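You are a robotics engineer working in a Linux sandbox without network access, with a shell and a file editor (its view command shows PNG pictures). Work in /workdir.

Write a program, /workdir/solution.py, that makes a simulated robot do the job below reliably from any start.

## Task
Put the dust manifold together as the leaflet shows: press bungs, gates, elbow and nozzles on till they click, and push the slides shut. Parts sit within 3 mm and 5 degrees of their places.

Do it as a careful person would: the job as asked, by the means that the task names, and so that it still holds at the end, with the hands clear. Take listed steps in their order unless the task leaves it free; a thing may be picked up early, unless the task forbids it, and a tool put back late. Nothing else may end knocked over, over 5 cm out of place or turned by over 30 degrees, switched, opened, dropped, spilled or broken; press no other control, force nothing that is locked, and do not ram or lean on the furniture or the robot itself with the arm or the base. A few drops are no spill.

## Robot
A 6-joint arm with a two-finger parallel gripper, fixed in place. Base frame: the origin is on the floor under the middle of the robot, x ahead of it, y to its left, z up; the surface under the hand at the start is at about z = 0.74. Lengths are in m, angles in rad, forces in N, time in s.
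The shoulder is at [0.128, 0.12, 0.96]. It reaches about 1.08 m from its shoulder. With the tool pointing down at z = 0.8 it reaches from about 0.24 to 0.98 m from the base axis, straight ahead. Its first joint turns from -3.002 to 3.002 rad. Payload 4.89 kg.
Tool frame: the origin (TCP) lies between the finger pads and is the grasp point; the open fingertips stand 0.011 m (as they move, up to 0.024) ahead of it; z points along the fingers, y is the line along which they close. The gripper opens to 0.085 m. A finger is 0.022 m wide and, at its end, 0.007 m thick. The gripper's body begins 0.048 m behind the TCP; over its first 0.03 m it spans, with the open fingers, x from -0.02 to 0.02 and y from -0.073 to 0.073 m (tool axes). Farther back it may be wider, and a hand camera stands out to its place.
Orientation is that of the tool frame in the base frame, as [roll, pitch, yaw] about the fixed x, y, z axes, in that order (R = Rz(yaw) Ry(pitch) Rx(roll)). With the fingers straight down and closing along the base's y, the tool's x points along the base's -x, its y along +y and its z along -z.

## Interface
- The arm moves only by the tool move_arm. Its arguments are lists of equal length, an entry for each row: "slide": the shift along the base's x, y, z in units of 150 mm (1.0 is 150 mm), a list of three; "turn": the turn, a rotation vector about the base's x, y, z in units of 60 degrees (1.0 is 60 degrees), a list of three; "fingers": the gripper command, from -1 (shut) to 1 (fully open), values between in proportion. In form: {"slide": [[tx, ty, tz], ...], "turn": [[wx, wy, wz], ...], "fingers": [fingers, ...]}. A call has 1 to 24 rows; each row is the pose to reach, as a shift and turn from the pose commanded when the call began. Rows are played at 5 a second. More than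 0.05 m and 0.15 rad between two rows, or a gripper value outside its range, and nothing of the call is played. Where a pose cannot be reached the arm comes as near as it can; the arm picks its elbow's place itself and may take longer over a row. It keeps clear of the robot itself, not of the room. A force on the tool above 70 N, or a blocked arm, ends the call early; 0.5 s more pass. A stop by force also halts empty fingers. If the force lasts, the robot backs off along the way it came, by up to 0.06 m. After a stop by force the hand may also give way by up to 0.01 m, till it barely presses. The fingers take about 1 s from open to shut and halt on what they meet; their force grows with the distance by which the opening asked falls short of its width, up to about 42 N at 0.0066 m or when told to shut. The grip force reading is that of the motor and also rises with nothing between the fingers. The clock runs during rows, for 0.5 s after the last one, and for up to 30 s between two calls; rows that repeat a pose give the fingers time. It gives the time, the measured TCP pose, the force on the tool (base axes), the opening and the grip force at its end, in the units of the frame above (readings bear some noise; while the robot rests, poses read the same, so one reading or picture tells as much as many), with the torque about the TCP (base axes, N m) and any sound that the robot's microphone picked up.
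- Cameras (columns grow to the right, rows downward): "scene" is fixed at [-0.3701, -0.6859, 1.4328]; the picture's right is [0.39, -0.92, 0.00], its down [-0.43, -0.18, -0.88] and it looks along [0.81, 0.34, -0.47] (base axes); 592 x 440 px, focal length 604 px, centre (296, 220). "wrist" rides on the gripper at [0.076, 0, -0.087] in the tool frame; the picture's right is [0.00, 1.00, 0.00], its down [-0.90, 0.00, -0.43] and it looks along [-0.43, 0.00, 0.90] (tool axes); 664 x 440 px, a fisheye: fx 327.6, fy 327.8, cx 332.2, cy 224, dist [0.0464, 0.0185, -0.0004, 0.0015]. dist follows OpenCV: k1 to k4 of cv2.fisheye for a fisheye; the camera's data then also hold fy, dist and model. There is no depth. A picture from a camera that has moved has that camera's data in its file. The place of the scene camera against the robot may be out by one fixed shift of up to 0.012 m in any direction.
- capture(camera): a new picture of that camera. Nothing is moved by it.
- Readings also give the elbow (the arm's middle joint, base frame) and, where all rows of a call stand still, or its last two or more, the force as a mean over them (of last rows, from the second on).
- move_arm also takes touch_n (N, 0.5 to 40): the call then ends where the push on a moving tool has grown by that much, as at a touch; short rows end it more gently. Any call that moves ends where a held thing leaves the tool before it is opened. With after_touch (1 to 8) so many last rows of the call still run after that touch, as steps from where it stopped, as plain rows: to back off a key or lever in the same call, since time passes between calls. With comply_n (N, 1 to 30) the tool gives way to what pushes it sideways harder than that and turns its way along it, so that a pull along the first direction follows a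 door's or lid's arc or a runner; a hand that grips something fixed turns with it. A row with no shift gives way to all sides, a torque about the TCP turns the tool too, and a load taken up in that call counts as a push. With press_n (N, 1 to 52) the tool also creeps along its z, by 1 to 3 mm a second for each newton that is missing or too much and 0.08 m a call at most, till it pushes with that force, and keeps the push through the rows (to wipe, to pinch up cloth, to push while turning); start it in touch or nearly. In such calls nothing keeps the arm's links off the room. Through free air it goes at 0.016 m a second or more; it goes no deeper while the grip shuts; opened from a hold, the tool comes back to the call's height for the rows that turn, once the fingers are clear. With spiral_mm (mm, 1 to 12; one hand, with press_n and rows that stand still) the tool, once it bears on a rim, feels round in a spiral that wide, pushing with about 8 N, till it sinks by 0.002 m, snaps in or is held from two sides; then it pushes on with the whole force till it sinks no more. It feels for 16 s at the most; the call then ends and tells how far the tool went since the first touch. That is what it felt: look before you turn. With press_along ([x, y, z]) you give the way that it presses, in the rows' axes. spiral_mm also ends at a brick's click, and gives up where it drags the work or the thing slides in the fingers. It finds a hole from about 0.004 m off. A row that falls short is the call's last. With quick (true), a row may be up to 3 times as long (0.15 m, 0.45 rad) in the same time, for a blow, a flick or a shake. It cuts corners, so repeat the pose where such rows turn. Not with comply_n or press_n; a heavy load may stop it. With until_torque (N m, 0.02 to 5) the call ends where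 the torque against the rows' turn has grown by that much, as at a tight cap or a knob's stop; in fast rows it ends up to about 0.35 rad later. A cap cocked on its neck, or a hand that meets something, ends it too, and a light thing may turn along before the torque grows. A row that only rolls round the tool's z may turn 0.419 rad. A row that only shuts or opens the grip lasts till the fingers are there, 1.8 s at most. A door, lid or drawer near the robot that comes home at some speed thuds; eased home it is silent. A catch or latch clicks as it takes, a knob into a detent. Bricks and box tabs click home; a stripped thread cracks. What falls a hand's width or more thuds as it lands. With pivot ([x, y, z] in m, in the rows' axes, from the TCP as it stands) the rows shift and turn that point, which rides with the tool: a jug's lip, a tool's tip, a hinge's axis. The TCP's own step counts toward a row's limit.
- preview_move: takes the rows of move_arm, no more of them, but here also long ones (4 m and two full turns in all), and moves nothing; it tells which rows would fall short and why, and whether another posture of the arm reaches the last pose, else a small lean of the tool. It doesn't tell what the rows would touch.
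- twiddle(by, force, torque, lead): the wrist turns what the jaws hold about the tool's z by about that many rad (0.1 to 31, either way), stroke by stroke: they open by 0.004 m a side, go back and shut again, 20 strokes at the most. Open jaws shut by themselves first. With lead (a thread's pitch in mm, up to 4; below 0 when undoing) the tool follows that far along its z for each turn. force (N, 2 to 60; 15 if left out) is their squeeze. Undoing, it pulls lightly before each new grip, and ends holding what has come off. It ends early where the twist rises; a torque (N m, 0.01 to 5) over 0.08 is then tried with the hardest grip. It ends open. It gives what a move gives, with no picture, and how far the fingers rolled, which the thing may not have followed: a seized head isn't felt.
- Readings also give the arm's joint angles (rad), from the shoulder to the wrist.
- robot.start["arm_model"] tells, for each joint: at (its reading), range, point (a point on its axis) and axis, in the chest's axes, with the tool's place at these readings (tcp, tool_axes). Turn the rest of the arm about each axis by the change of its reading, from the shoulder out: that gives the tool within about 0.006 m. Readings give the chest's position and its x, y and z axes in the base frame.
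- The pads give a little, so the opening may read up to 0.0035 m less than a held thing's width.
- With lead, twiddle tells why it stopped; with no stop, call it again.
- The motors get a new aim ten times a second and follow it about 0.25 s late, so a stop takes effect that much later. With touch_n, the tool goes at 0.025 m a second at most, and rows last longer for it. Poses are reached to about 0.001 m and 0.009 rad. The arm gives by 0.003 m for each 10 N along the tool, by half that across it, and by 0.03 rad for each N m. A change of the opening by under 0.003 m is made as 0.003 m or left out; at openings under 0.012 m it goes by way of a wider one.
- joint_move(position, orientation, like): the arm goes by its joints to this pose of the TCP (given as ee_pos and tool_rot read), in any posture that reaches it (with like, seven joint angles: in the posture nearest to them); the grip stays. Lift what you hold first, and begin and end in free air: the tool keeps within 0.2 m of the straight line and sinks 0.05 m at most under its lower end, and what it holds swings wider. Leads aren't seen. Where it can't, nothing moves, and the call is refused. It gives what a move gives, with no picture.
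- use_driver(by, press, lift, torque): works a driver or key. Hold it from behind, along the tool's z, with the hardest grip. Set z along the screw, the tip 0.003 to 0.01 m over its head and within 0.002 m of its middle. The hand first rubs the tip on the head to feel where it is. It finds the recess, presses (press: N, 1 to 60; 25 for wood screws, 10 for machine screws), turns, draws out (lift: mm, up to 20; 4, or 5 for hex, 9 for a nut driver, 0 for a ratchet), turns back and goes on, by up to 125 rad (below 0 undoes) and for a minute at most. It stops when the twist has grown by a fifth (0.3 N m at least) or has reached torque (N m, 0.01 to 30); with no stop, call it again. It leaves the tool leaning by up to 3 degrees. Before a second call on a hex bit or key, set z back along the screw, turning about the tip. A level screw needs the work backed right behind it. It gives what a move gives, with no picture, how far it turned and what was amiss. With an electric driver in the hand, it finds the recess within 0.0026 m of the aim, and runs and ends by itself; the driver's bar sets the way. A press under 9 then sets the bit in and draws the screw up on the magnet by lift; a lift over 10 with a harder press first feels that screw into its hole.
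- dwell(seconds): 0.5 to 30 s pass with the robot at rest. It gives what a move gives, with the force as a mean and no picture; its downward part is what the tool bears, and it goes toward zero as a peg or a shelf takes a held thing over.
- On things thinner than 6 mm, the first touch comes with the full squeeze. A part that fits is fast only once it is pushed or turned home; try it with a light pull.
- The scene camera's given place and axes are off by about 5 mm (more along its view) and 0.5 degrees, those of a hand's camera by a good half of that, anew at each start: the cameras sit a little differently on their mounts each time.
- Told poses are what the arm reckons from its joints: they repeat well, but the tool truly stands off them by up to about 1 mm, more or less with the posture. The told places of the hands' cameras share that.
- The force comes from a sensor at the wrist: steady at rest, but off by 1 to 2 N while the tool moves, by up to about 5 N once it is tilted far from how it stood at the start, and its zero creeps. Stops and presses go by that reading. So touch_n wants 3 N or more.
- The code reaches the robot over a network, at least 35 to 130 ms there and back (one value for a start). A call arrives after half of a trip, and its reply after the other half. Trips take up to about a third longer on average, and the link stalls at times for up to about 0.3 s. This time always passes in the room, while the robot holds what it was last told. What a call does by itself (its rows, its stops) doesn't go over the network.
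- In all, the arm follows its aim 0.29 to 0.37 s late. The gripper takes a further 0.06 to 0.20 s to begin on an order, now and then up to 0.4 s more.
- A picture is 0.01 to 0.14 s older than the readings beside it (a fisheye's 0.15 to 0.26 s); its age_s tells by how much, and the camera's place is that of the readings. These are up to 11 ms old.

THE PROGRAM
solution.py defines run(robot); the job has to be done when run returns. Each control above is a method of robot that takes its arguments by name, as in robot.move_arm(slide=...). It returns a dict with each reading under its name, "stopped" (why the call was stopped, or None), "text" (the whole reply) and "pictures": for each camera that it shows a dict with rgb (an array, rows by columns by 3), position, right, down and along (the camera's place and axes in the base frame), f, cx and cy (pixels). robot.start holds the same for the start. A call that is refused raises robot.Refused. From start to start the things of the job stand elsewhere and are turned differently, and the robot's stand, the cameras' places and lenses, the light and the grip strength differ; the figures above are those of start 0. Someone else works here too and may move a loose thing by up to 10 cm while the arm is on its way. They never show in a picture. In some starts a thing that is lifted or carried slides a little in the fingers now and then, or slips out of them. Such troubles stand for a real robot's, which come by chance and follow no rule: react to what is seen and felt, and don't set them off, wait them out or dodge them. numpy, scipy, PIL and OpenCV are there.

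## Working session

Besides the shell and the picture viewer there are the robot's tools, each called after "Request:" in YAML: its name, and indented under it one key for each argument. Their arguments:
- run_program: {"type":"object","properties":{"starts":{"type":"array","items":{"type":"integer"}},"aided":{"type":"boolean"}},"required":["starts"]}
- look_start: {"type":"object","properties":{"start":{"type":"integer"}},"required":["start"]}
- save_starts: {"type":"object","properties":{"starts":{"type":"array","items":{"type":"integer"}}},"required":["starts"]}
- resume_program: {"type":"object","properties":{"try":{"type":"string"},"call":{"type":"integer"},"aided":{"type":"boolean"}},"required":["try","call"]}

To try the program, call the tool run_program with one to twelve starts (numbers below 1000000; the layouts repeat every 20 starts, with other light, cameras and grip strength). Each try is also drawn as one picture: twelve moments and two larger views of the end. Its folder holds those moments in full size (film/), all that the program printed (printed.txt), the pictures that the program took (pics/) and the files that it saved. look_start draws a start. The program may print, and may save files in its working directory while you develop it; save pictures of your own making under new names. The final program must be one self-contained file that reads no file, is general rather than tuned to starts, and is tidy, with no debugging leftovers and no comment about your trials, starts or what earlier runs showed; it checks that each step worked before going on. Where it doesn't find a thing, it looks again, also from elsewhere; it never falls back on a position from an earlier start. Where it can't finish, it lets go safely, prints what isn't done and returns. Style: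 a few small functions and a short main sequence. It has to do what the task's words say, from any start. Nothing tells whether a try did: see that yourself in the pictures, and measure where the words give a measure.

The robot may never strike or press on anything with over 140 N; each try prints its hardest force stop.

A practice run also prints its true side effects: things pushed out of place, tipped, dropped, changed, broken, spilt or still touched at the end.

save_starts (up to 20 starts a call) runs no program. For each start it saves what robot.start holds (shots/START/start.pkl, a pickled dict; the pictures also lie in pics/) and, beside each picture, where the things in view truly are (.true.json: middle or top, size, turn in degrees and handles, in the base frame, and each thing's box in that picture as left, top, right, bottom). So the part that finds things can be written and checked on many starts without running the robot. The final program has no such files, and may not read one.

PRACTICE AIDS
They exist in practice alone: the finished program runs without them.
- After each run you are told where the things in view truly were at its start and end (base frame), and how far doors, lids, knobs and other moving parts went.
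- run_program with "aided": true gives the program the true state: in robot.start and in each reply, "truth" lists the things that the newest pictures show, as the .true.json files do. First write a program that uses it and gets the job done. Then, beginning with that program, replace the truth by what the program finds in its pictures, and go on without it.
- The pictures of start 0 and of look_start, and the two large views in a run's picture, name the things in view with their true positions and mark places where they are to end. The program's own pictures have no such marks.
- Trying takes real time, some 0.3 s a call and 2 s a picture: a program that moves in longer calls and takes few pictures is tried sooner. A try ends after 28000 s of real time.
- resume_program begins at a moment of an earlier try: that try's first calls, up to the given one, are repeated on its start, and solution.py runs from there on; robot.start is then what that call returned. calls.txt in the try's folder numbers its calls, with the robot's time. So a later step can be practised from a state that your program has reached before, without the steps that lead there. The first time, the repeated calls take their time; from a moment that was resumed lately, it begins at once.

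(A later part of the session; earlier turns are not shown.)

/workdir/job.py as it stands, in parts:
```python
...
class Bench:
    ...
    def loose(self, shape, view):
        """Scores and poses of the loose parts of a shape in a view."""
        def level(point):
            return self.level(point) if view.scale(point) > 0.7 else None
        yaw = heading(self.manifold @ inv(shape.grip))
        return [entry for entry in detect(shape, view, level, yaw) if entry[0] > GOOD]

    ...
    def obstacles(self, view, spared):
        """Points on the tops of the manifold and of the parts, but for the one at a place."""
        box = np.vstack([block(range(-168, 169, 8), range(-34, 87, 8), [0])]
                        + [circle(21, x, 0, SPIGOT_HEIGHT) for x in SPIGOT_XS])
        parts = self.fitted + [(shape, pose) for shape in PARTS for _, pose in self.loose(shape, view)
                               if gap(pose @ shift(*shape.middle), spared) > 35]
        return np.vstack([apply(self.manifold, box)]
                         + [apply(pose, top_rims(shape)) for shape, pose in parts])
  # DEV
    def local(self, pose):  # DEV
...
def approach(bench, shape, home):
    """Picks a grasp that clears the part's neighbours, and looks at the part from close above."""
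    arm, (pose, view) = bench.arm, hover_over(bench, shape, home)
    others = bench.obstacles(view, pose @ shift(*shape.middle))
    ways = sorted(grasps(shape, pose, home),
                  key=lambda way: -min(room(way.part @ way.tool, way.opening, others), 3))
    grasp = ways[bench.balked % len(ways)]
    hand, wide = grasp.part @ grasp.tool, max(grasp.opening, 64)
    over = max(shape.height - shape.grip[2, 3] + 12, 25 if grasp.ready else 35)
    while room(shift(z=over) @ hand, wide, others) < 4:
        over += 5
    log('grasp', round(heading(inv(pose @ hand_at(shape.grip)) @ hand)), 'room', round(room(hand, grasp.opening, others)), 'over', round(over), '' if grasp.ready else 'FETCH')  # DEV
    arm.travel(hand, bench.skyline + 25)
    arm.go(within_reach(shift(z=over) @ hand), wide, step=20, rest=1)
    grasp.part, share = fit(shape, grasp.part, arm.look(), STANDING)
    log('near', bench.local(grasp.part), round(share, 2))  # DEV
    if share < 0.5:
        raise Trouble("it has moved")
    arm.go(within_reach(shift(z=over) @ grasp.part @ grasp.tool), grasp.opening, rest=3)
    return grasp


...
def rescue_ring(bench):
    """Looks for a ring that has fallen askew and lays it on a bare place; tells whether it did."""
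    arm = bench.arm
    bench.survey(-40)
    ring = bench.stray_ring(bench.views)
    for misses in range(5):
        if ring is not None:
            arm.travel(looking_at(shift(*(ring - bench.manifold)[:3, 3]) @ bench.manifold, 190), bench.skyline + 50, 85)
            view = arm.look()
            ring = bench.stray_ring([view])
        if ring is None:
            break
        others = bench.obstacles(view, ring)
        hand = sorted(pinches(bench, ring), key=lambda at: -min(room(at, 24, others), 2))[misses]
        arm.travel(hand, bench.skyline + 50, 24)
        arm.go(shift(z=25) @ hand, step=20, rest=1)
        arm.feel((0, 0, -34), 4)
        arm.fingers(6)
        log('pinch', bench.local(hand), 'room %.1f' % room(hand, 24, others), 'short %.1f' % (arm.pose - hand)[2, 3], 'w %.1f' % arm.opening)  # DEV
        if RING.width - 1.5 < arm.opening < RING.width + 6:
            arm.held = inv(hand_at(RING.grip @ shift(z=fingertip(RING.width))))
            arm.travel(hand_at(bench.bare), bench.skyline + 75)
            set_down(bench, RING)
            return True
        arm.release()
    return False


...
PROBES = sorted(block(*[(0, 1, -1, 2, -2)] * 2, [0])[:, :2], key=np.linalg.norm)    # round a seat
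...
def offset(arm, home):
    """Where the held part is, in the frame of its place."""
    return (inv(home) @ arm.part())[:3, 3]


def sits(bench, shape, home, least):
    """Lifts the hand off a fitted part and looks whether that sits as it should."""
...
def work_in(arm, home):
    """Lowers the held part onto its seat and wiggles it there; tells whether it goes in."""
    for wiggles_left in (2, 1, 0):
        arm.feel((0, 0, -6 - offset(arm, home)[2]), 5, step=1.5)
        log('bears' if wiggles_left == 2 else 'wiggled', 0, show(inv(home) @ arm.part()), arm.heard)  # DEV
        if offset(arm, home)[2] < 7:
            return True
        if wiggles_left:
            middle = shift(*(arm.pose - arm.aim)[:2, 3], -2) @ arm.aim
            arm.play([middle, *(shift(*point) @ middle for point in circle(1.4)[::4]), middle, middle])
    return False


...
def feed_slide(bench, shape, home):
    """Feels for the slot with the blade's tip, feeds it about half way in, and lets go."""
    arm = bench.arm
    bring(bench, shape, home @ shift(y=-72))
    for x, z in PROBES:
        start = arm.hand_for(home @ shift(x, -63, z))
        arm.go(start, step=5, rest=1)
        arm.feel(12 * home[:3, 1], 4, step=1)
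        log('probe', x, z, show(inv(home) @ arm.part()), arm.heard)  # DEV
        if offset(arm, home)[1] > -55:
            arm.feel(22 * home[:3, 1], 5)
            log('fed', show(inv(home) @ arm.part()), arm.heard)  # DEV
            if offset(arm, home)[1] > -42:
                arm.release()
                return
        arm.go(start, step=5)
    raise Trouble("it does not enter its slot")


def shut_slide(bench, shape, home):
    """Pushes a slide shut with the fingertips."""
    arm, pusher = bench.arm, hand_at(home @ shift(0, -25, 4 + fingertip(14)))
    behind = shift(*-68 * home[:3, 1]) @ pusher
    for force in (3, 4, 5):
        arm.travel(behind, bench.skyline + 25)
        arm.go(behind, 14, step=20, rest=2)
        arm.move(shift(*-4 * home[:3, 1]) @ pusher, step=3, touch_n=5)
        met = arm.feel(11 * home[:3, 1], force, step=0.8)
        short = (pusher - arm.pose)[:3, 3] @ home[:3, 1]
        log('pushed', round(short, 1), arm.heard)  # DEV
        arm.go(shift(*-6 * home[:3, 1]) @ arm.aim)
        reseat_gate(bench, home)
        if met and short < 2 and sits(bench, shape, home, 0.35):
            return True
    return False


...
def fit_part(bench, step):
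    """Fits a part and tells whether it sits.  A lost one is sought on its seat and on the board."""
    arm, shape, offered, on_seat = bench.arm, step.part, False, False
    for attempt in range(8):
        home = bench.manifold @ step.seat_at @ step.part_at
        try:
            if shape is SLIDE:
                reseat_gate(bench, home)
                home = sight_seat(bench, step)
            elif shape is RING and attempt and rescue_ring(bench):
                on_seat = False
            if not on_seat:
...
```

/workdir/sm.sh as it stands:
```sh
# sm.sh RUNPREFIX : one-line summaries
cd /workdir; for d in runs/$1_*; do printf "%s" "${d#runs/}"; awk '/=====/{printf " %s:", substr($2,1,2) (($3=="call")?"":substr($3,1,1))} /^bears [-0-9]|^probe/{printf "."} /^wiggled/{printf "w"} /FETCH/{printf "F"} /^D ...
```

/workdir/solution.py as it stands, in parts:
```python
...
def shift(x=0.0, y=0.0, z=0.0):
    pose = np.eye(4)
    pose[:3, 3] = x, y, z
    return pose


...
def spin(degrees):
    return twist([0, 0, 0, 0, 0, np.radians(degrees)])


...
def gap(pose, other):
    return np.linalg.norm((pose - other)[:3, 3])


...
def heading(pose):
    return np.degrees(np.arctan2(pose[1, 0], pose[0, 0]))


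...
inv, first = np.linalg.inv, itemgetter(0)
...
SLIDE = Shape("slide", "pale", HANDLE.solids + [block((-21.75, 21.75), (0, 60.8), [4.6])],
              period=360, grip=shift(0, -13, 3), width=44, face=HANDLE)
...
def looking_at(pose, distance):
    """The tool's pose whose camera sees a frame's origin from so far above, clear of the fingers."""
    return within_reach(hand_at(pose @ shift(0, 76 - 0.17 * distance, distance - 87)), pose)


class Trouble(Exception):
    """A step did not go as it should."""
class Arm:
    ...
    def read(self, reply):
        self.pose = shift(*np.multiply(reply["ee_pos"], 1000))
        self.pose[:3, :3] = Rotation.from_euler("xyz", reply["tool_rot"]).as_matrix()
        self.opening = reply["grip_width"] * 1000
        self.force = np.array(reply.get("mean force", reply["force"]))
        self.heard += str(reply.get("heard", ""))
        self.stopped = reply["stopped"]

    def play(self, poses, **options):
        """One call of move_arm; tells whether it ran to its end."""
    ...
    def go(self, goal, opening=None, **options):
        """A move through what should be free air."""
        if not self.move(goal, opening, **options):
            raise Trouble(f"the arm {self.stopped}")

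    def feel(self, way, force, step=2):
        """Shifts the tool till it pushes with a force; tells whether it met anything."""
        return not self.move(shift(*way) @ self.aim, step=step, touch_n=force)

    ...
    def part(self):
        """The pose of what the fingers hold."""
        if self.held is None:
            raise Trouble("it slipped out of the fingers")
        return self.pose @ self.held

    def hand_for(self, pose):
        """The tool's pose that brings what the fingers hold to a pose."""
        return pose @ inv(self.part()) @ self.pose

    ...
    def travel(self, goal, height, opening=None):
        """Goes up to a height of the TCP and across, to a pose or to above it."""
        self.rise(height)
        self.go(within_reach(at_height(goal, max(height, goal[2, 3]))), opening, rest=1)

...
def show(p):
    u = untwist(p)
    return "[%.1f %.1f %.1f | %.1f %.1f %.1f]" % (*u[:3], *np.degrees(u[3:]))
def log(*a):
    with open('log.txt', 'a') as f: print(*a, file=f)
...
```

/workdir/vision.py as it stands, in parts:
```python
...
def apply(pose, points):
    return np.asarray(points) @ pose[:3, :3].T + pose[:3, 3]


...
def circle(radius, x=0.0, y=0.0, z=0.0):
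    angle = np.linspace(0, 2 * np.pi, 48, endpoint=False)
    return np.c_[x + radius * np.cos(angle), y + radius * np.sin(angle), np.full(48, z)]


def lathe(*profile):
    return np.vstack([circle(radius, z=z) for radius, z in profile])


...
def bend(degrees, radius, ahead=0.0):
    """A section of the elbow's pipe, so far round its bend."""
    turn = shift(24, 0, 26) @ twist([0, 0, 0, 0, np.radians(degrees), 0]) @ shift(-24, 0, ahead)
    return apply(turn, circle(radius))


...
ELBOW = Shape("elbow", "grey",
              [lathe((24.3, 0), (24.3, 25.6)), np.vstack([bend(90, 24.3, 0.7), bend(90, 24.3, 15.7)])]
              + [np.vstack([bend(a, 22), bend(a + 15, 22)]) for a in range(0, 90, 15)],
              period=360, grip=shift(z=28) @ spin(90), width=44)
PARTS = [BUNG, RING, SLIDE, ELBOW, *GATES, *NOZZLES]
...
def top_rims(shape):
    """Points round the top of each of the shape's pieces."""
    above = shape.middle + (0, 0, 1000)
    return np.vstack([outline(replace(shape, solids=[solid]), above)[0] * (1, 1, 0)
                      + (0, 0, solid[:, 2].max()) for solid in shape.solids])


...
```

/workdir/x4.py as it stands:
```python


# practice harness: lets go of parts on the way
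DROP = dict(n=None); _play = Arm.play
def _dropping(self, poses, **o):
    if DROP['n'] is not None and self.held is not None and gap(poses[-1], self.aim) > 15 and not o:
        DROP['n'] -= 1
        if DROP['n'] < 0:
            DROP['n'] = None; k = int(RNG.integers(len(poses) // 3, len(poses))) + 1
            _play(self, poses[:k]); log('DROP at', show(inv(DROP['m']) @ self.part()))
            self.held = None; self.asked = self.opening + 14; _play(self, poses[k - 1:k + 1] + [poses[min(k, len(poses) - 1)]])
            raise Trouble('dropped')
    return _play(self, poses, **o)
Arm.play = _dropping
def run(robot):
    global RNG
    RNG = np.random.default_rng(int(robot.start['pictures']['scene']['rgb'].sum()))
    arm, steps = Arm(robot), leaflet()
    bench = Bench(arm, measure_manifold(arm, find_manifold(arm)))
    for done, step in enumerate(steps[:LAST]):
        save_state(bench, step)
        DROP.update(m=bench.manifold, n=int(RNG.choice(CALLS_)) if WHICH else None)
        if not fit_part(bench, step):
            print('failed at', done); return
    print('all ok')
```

```bash
cd /workdir && python3 - <<'E'
s=open('job.py').read()
def rep(a,b):
    global s
    assert s.count(a)==1,(a,s.count(a))
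    s=s.replace(a,b)
rep('''        raise Trouble("it has moved")
''','''        raise Trouble("it has moved")
    if shape is SLIDE and share < 0.66 and gap(grasp.part, bench.bare) > 50:
        grasp.ready = False     # its blade may be propped up on something
''')
rep('''    for x, z in PROBES:
        start = arm.hand_for(home @ shift(x, -63, z))
        arm.go(start, step=5, rest=1)
        arm.feel(12 * home[:3, 1], 4, step=1)
        log('probe', x, z, show(inv(home) @ arm.part()), arm.heard)  # DEV
        if offset(arm, home)[1] > -55:
''','''    for x, z in PROBES[:13]:
        start = arm.hand_for(home @ shift(x, -68, z))
        arm.go(start, step=5, rest=1)
        arm.feel(17 * home[:3, 1], 4, step=1)
        log('probe', x, z, show(inv(home) @ arm.part()), arm.heard)  # DEV
        reached = offset(arm, home)[1]
        if reached > -55:
''')
rep('''        arm.go(start, step=5)
    raise Trouble("it does not enter its slot")
''','''        arm.go(start, step=5)
        if reached < -61 or "pop" in arm.heard:
            break
    raise Trouble("it does not enter its slot")
''')
rep('''        if met and short < 2 and sits(bench, shape, home, 0.35):
            return True
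''','''        if not met or short < 2 and sits(bench, shape, home, 0.35):
            return met
''')
rep("for attempt in range(8):","for attempt in range(10):")
rep('''            arm.travel(looking_at(shift(*(ring - bench.manifold)[:3, 3]) @ bench.manifold, 190), bench.skyline + 50, 85)
''','''            facing = shift(*ring[:3, 3]) @ spin(heading(bench.manifold))
            arm.travel(looking_at(facing, 190), bench.skyline + 50, 85)
''')
open('job.py','w').write(s)
E
sh mk.sh; sed 's/LAST/13/; s/CALLS_/[1, 2, 2, 3]/; s/WHICH/step.part is SLIDE/; s/; return$//' x4.py >> solution.py; python3 -c "import ast;ast.parse(open('solution.py').read())"; cat mk.sh fin.sh
```

```text
cd /workdir; cat vision.py motion.py job.py devlog.py > solution.py; python3 -c "import solution"
cd /workdir; cat vision.py motion.py job.py | grep -v '# DEV' > solution.py
```

Request:
run_program:
  starts: [0,5,7,15]

```text
start 0: the program ran to its end; ended at 821 s after 465 calls; force stops 0; side effects: none; picture: runs/039_start0/film.png
truly, at the start (base frame, m): sealing ring middle [0.718, -0.159, 0.763], turned -135.0 degrees; sealing ring middle [0.659, -0.218, 0.763], turned -135.0 degrees; sealing ring middle [0.6, -0.277, 0.763], turned -135.0 degrees; sealing ring middle [0.54, -0.337, 0.763], turned -135.0 degrees; gate slide middle [0.975, -0.119, 0.768], turned -135.0 degrees; gate slide middle [0.9, -0.045, 0.768], turned -135.0 degrees; gate slide middle [0.826, 0.029, 0.768], turned -135.0 degrees; red gate middle [0.852, -0.124, 0.779], turned -135.0 degrees; red hose nozzle middle [0.569, -0.534, 0.789], turned -135.0 degrees; blue gate middle [0.788, -0.06, 0.779], turned -135.0 degrees; blue hose nozzle middle [0.513, -0.477, 0.789], turned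 -135.0 degrees; yellow gate middle [0.916, -0.188, 0.779], turned -135.0 degrees; yellow hose nozzle middle [0.456, -0.421, 0.789], turned -135.0 degrees; pipe elbow middle [0.493, -0.585, 0.797], turned 135.0 degrees; bung middle [0.424, -0.516, 0.772], turned -135.0 degrees; bung middle [0.371, -0.463, 0.772], turned -135.0 degrees
truly, at the end (base frame, m): sealing ring middle [0.609, -0.406, 0.813], turned -130.0 degrees; sealing ring middle [0.669, -0.346, 0.813], turned -128.0 degrees; sealing ring middle [0.787, -0.228, 0.813], turned -130.0 degrees; gate slide middle [0.723, -0.282, 0.844], turned -135.0 degrees; gate slide middle [0.782, -0.223, 0.844], turned -135.0 degrees; gate slide middle [0.663, -0.342, 0.844], turned -135.0 degrees; red gate middle [0.787, -0.227, 0.838], turned -135.0 degrees; red hose nozzle middle [0.569, -0.534, 0.789], turned -135.0 degrees; blue gate middle [0.727, -0.287, 0.838], turned -135.0 degrees; blue hose nozzle middle [0.513, -0.477, 0.789], turned -135.0 degrees; yellow gate middle [0.668, -0.346, 0.838], turned -135.0 degrees; yellow hose nozzle middle [0.456, -0.421, 0.789], turned -135.0 degrees; pipe elbow middle [0.603, -0.411, 0.855], turned -135.0 degrees; bung middle [0.738, -0.357, 0.811], turned -135.0 degrees; bung middle [0.797, -0.297, 0.811], turned -135.0 degrees; manifold box middle [0.715, -0.334, 0.795], turned -135.0 degrees
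slide: dropped
slide: it does not sit as it should
slide: dropped
slide: it does not sit as it should
slide: dropped
all ok

start 5: the program ran to its end; ended at 878 s after 523 calls; force stops 0; side effects: none; picture: runs/039_start5/film.png
truly, at the start (base frame, m): sealing ring middle [0.683, -0.123, 0.763], turned -135.0 degrees; sealing ring middle [0.624, -0.183, 0.763], turned -135.0 degrees; sealing ring middle [0.564, -0.242, 0.763], turned -135.0 degrees; sealing ring middle [0.505, -0.301, 0.763], turned -135.0 degrees; gate slide middle [0.939, -0.084, 0.768], turned -135.0 degrees; gate slide middle [0.865, -0.01, 0.768], turned -135.0 degrees; gate slide middle [0.791, 0.065, 0.768], turned -135.0 degrees; red gate middle [0.817, -0.089, 0.779], turned -135.0 degrees; red hose nozzle middle [0.534, -0.499, 0.789], turned -135.0 degrees; blue gate middle [0.753, -0.025, 0.779], turned -135.0 degrees; blue hose nozzle middle [0.477, -0.442, 0.789], turned -135.0 degrees; yellow gate middle [0.88, -0.152, 0.779], turned -135.0 degrees; yellow hose nozzle middle [0.421, -0.385, 0.789], turned -135.0 degrees; pipe elbow middle [0.458, -0.55, 0.797], turned 135.0 degrees; bung middle [0.389, -0.481, 0.772], turned -135.0 degrees; bung middle [0.336, -0.428, 0.772], turned -135.0 degrees
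truly, at the end (base frame, m): sealing ring middle [0.573, -0.369, 0.813], turned -138.0 degrees; sealing ring middle [0.633, -0.311, 0.813], turned -140.0 degrees; sealing ring middle [0.692, -0.251, 0.813], turned -135.0 degrees; sealing ring middle [0.751, -0.192, 0.813], turned -132.0 degrees; gate slide middle [0.628, -0.306, 0.844], turned -135.0 degrees; gate slide middle [0.688, -0.246, 0.844], turned -135.0 degrees; gate slide middle [0.747, -0.187, 0.844], turned -135.0 degrees; red gate middle [0.752, -0.192, 0.838], turned -135.0 degrees; red hose nozzle middle [0.534, -0.499, 0.789], turned -135.0 degrees; blue gate middle [0.692, -0.251, 0.838], turned -135.0 degrees; blue hose nozzle middle [0.477, -0.442, 0.789], turned -135.0 degrees; yellow gate middle [0.633, -0.31, 0.838], turned -135.0 degrees; yellow hose nozzle middle [0.421, -0.386, 0.789], turned -135.0 degrees; pipe elbow middle [0.568, -0.375, 0.855], turned -135.0 degrees; bung middle [0.703, -0.321, 0.811], turned -135.0 degrees; bung middle [0.762, -0.262, 0.811], turned -135.0 degrees
slide: dropped
slide: it does not sit as it should
slide: it has moved
slide: it does not sit as it should
slide: dropped
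slide: it does not sit as it should
slide: dropped
slide: it does not sit as it should
all ok

start 7: the program ran to its end; ended at 911 s after 510 calls; force stops 0; side effects: none; picture: runs/039_start7/film.png
truly, at the start (base frame, m): sealing ring middle [0.754, -0.194, 0.763], turned -135.0 degrees; sealing ring middle [0.694, -0.253, 0.763], turned -135.0 degrees; sealing ring middle [0.635, -0.313, 0.763], turned -135.0 degrees; sealing ring middle [0.576, -0.372, 0.763], turned -135.0 degrees; gate slide middle [1.01, -0.155, 0.768], turned -135.0 degrees; gate slide middle [0.936, -0.08, 0.768], turned -135.0 degrees; gate slide middle [0.862, -0.006, 0.768], turned -135.0 degrees; red gate middle [0.887, -0.159, 0.779], turned -135.0 degrees; red hose nozzle middle [0.605, -0.569, 0.789], turned -135.0 degrees; blue gate middle [0.824, -0.095, 0.779], turned -135.0 degrees; blue hose nozzle middle [0.548, -0.513, 0.789], turned -135.0 degrees; yellow gate middle [0.951, -0.223, 0.779], turned -135.0 degrees; yellow hose nozzle middle [0.491, -0.456, 0.789], turned -135.0 degrees; pipe elbow middle [0.528, -0.62, 0.797], turned 135.0 degrees; bung middle [0.46, -0.552, 0.772], turned -135.0 degrees; bung middle [0.407, -0.499, 0.772], turned -135.0 degrees
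truly, at the end (base frame, m): sealing ring middle [0.643, -0.441, 0.813], turned -142.0 degrees; sealing ring middle [0.702, -0.382, 0.813], turned -143.0 degrees; sealing ring middle [0.761, -0.322, 0.813], turned -141.0 degrees; sealing ring middle [0.821, -0.263, 0.813], turned -136.0 degrees; gate slide middle [0.698, -0.377, 0.844], turned -135.0 degrees; gate slide middle [0.757, -0.318, 0.844], turned -135.0 degrees; gate slide middle [0.817, -0.258, 0.844], turned -135.0 degrees; red gate middle [0.821, -0.263, 0.838], turned -135.0 degrees; red hose nozzle middle [0.605, -0.569, 0.789], turned -135.0 degrees; blue gate middle [0.762, -0.322, 0.838], turned -135.0 degrees; blue hose nozzle middle [0.548, -0.513, 0.789], turned -135.0 degrees; yellow gate middle [0.703, -0.382, 0.838], turned -135.0 degrees; yellow hose nozzle middle [0.491, -0.456, 0.789], turned -135.0 degrees; pipe elbow middle [0.638, -0.446, 0.855], turned -135.0 degrees; bung middle [0.773, -0.392, 0.811], turned -149.0 degrees; bung middle [0.832, -0.333, 0.811], turned -135.0 degrees
ring: the arm stopped in row 5: the held thing left the tool; the commanded pose is now the measured one
slide: dropped
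slide: it does not sit as it should
slide: dropped
slide: it does not sit as it should
slide: dropped
all ok

start 15: the program ran to its end; ended at 812 s after 497 calls; force stops 0; side effects: none; picture: runs/039_start15/film.png
truly, at the start (base frame, m): sealing ring middle [0.86, -0.088, 0.763], turned -135.0 degrees; sealing ring middle [0.8, -0.147, 0.763], turned -135.0 degrees; sealing ring middle [0.741, -0.207, 0.763], turned -135.0 degrees; sealing ring middle [0.682, -0.266, 0.763], turned -135.0 degrees; gate slide middle [1.116, -0.049, 0.768], turned -135.0 degrees; gate slide middle [1.042, 0.026, 0.768], turned -135.0 degrees; gate slide middle [0.968, 0.1, 0.768], turned -135.0 degrees; red gate middle [0.993, -0.053, 0.779], turned -135.0 degrees; red hose nozzle middle [0.711, -0.463, 0.789], turned -135.0 degrees; blue gate middle [0.93, 0.01, 0.779], turned -135.0 degrees; blue hose nozzle middle [0.654, -0.407, 0.789], turned -135.0 degrees; yellow gate middle [1.057, -0.117, 0.779], turned -135.0 degrees; yellow hose nozzle middle [0.597, -0.35, 0.789], turned -135.0 degrees; pipe elbow middle [0.634, -0.514, 0.797], turned 135.0 degrees; bung middle [0.566, -0.446, 0.772], turned -135.0 degrees; bung middle [0.513, -0.393, 0.772], turned -135.0 degrees
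truly, at the end (base frame, m): sealing ring middle [0.75, -0.335, 0.813], turned -132.0 degrees; sealing ring middle [0.81, -0.275, 0.813], turned -131.0 degrees; sealing ring middle [0.869, -0.216, 0.813], turned -135.0 degrees; sealing ring middle [0.929, -0.156, 0.813], turned -130.0 degrees; gate slide middle [0.805, -0.27, 0.844], turned -135.0 degrees; gate slide middle [0.865, -0.211, 0.844], turned -135.0 degrees; gate slide middle [0.924, -0.152, 0.844], turned -135.0 degrees; red gate middle [0.928, -0.156, 0.838], turned -135.0 degrees; red hose nozzle middle [0.711, -0.463, 0.789], turned -135.0 degrees; blue gate middle [0.869, -0.216, 0.838], turned -135.0 degrees; blue hose nozzle middle [0.654, -0.407, 0.789], turned -135.0 degrees; yellow gate middle [0.81, -0.275, 0.838], turned -135.0 degrees; yellow hose nozzle middle [0.597, -0.35, 0.789], turned -135.0 degrees; pipe elbow middle [0.745, -0.34, 0.855], turned -135.0 degrees; bung middle [0.88, -0.286, 0.811], turned -135.0 degrees; bung middle [0.939, -0.226, 0.811], turned -135.0 degrees
slide: dropped
slide: it does not sit as it should
slide: dropped
slide: dropped
all ok
```

```bash
cd /workdir && sh sm.sh 039; grep -h -A1 '^near' runs/039_*/log.txt | grep -E '^near.* 0\.[0-6][0-9]?$' ; sh mk.sh
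```

```text
039_start0 bu:. bu:.w ri:. ri:. ri:.(0.4)(0.32)D ri:. reg:.w blg:. yeg:. el:. sl:XTp-6.6T.p-0.8(0.62) sl:XTp-6.6T.p-0.9(0.6) sl:XT.p-0.5(0.53)
039_start15 bu:.ww.w bu:.w ri:. ri:. ri:. ri:. reg:. blg:. yeg:F. el:.w sl:XTp-7.1T...p-1.7(0.64) sl:FXT.p-0.6(0.64) sl:FXTF.p-1.0(0.6)
039_start5 bu:. bu:. ri:...(0.49)(0.53)D ri:. ri:. ri:. reg:. blg:. yeg:. el:. sl:XTp-7.3TTp-6.9T.p-0.6(0.69) sl:XTp-6.7T.p-0.5(0.62) sl:XTp-6.6T.p-0.6(0.71)
039_start7 bu:.w bu:. ri:. ri:. ri:T. ri:. reg:. blg:. yeg:. el:. sl:XTp-6.8T.p-0.7(0.6) sl:XTp-6.8T.p-0.3 sl:FXT.p-0.3(0.62)
near [-38.3 -136.0 -50.0 | 0.0 0.0 3.5] 0.61
near [-163.6 -129.5 -50.0 | 0.0 0.0 0.8] 0.57
near [-121.9 -133.7 -50.0 | 0.0 0.0 1.4] 0.63
near [-118.2 -121.3 -50.0 | 0.0 0.0 -16.8] 0.44
near [-119.7 -128.0 -50.0 | 0.0 0.0 -16.1] 0.59
near [7.9 -131.6 -50.0 | 0.0 0.0 3.4] 0.55
near [-83.2 -191.2 -50.0 | 0.0 0.0 1.3] 0.67
near [-128.3 -133.8 -50.0 | 0.0 0.0 -0.2] 0.57
near [-33.1 -125.5 -50.0 | 0.0 0.0 -5.0] 0.57
near [-142.9 -140.4 -50.0 | 0.0 0.0 5.7] 0.59
```

```bash
cd /workdir && sh fin.sh && wc solution.py && awk 'length>101{print FILENAME": "FNR": "length}' solution.py; python3 - <<'E'
import ast,re,collections
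src=open('solution.py').read(); t=ast.parse(src)
names=collections.Counter(n.id for n in ast.walk(t) if isinstance(n,ast.Name) and isinstance(n.ctx,ast.Load))
names.update(n.attr for n in ast.walk(t) if isinstance(n,ast.Attribute) and isinstance(n.ctx,ast.Load))
for n in ast.walk(t):
    if isinstance(n,(ast.FunctionDef,ast.ClassDef)) and not names[n.name]: print('unused def',n.name)
    if isinstance(n,ast.Name) and isinstance(n.ctx,ast.Store) and not names[n.id]: print('unused var',n.id,n.lineno)
    if isinstance(n,ast.Attribute) and isinstance(n.ctx,ast.Store) and not names[n.attr]: print('unused attr',n.attr,n.lineno)
    if isinstance(n,ast.FunctionDef):
        loc={m.id for m in ast.walk(n) if isinstance(m,ast.Name) and isinstance(m.ctx,ast.Load)}
        for m in ast.walk(n):
            if isinstance(m,ast.Name) and isinstance(m.ctx,ast.Store) and m.id not in loc and m.id!='_': print('unused local',n.name,m.id)
        for a in n.args.args:
            if a.arg not in loc and a.arg!='self': print('unused arg',n.name,a.arg)
        if n.end_lineno-n.lineno>27: print('long',n.name,n.end_lineno-n.lineno)
print(re.findall(r'\b(?:log|open|pickle|trace|keep|show|save_state|DEV)\(',src)[:20])
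E
python3 -m pyflakes solution.py 2>&1 | head; grep -n '#' solution.py | grep -v -- '-----' | cut -c1-130
```

```text
 1224  6869 54575 solution.py
solution.py: 138: 102
solution.py: 755: 102
solution.py: 1065: 103
long outline 28
unused def run
unused def __init__
unused def __init__
unused def __init__
unused var _ 331
unused var _ 813
unused var _ 930
unused var _ 696
unused var _ 941
unused var _ 391
unused var _ 391
unused var _ 817
unused var _ 755
['log(', 'log(', 'log(', 'log(', 'trace(', 'trace(', 'trace(']
python3.13: No module named pyflakes
89:    solids: list                                # convex pieces that make up its outline
90:    bores: list = field(default_factory=list)   # rims that are darker inside than outside
91:    period: float = 0                           # degrees after which it repeats; 0 if round
92:    grip: np.ndarray = None                     # the fingertips' place; they close along its x
93:    width: float = 0                            # the opening at which they hold it
94:    face: "Shape" = None                        # what shows of it once fitted, if not all
197:# Each colour's log(red / green) and log(blue / green), less those of the kit's wood.
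354:STANDING = (10, 10, 0, 0, 0, 0.2)       # the spreads for a thing on a known level
355:WIDE_SEARCH = (9, 6, 4, 3, 2, 1.5)      # the reaches for one whose place is less sure
481:SLACK = 12      # by how much the fingers open wider than a part
534:        self.held = None    # the pose, in the tool's frame, of what the fingers hold
558:        if "row's line" in reply["text"]:   # after a touch, the aim stays on the line of the move
563:        elif free and gap(start, self.aim) > 8:     # keeps the reckoned aim from drifting
600:            self.fingers(40)    # strips off a ring, should it cling to a finger
682:GOOD = 0.38     # the score from which a part counts as seen
691:        self.balked = 0     # how often the fingers could not come down round the part now sought
772:    part: np.ndarray    # the part's pose; a round one counts as turned with the hand
773:    tool: np.ndarray    # in the part's frame
775:    ready: bool         # whether the part can be fitted in it
778:# By a shape's period: the turns of the hand, and its shifts along the part's sides.
786:    if tilt and shape is SLIDE:     # across the handle's diagonal, which gains reach
845:        grasp.ready = False     # its blade may be propped up on something
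872:    arm.held[1, 3] = inv(grasp.tool)[1, 3]      # the fingers centre what they close on
898:    swing = 0.02 * np.abs(shape.grip[:2, 0]).round()    # about the line between the pads
993:PROBES = sorted(block(*[(0, 1, -1, 2, -2)] * 2, [0])[:, :2], key=np.linalg.norm)    # round a seat
999:    seat: Shape             # what it goes on or into
1000:    seat_at: np.ndarray     # in the manifold's frame
1001:    part_at: np.ndarray     # in the seat's frame
1002:    offer: object           # puts the held part there and lets go
1003:    finish: object          # works it home with the empty hand; tells whether it sits
```

```bash
cd /workdir && python3 - <<'E'
def edit(f,*pairs):
    s=open(f).read()
    for a,b in pairs:
        assert s.count(a)==1,(a,s.count(a))
        s=s.replace(a,b)
    open(f,'w').write(s)
edit('job.py',
('''        if not met or short < 2 and sits(bench, shape, home, 0.35):
            return met
''','''        if not met:
            break
        if short < 2 and sits(bench, shape, home, 0.35):
            return True
'''),
('''        parts = self.fitted + [(shape, pose) for shape in PARTS for _, pose in self.loose(shape, view)
                               if gap(pose @ shift(*shape.middle), spared) > 35]
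        return np.vstack([apply(self.manifold, box)]
                         + [apply(pose, top_rims(shape)) for shape, pose in parts])
''','''        parts = [(shape, pose) for shape in PARTS for _, pose in self.loose(shape, view)
                 if gap(pose @ shift(*shape.middle), spared) > 35]
        return np.vstack([apply(self.manifold, box)]
                         + [apply(pose, top_rims(shape)) for shape, pose in self.fitted + parts])
'''),
('''            arm.play([middle, *(shift(*point) @ middle for point in circle(1.4)[::4]), middle, middle])
''','''            round_it = [shift(*point) @ middle for point in circle(1.4)[::4]]
            arm.play([middle, *round_it, middle, middle])
'''))
edit('vision.py',
('''              [lathe((24.3, 0), (24.3, 25.6)), np.vstack([bend(90, 24.3, 0.7), bend(90, 24.3, 15.7)])]
''','''              [lathe((24.3, 0), (24.3, 25.6)),
               np.vstack([bend(90, 24.3, 0.7), bend(90, 24.3, 15.7)])]
'''))
E
sh fin.sh; awk 'length>101{print FNR": "length}' solution.py; python3 -c "import solution"; cp solution.py final_b.py; md5sum solution.py
```

```text
ff8bf69cb45845ee06d07753b9c94870  solution.py
```

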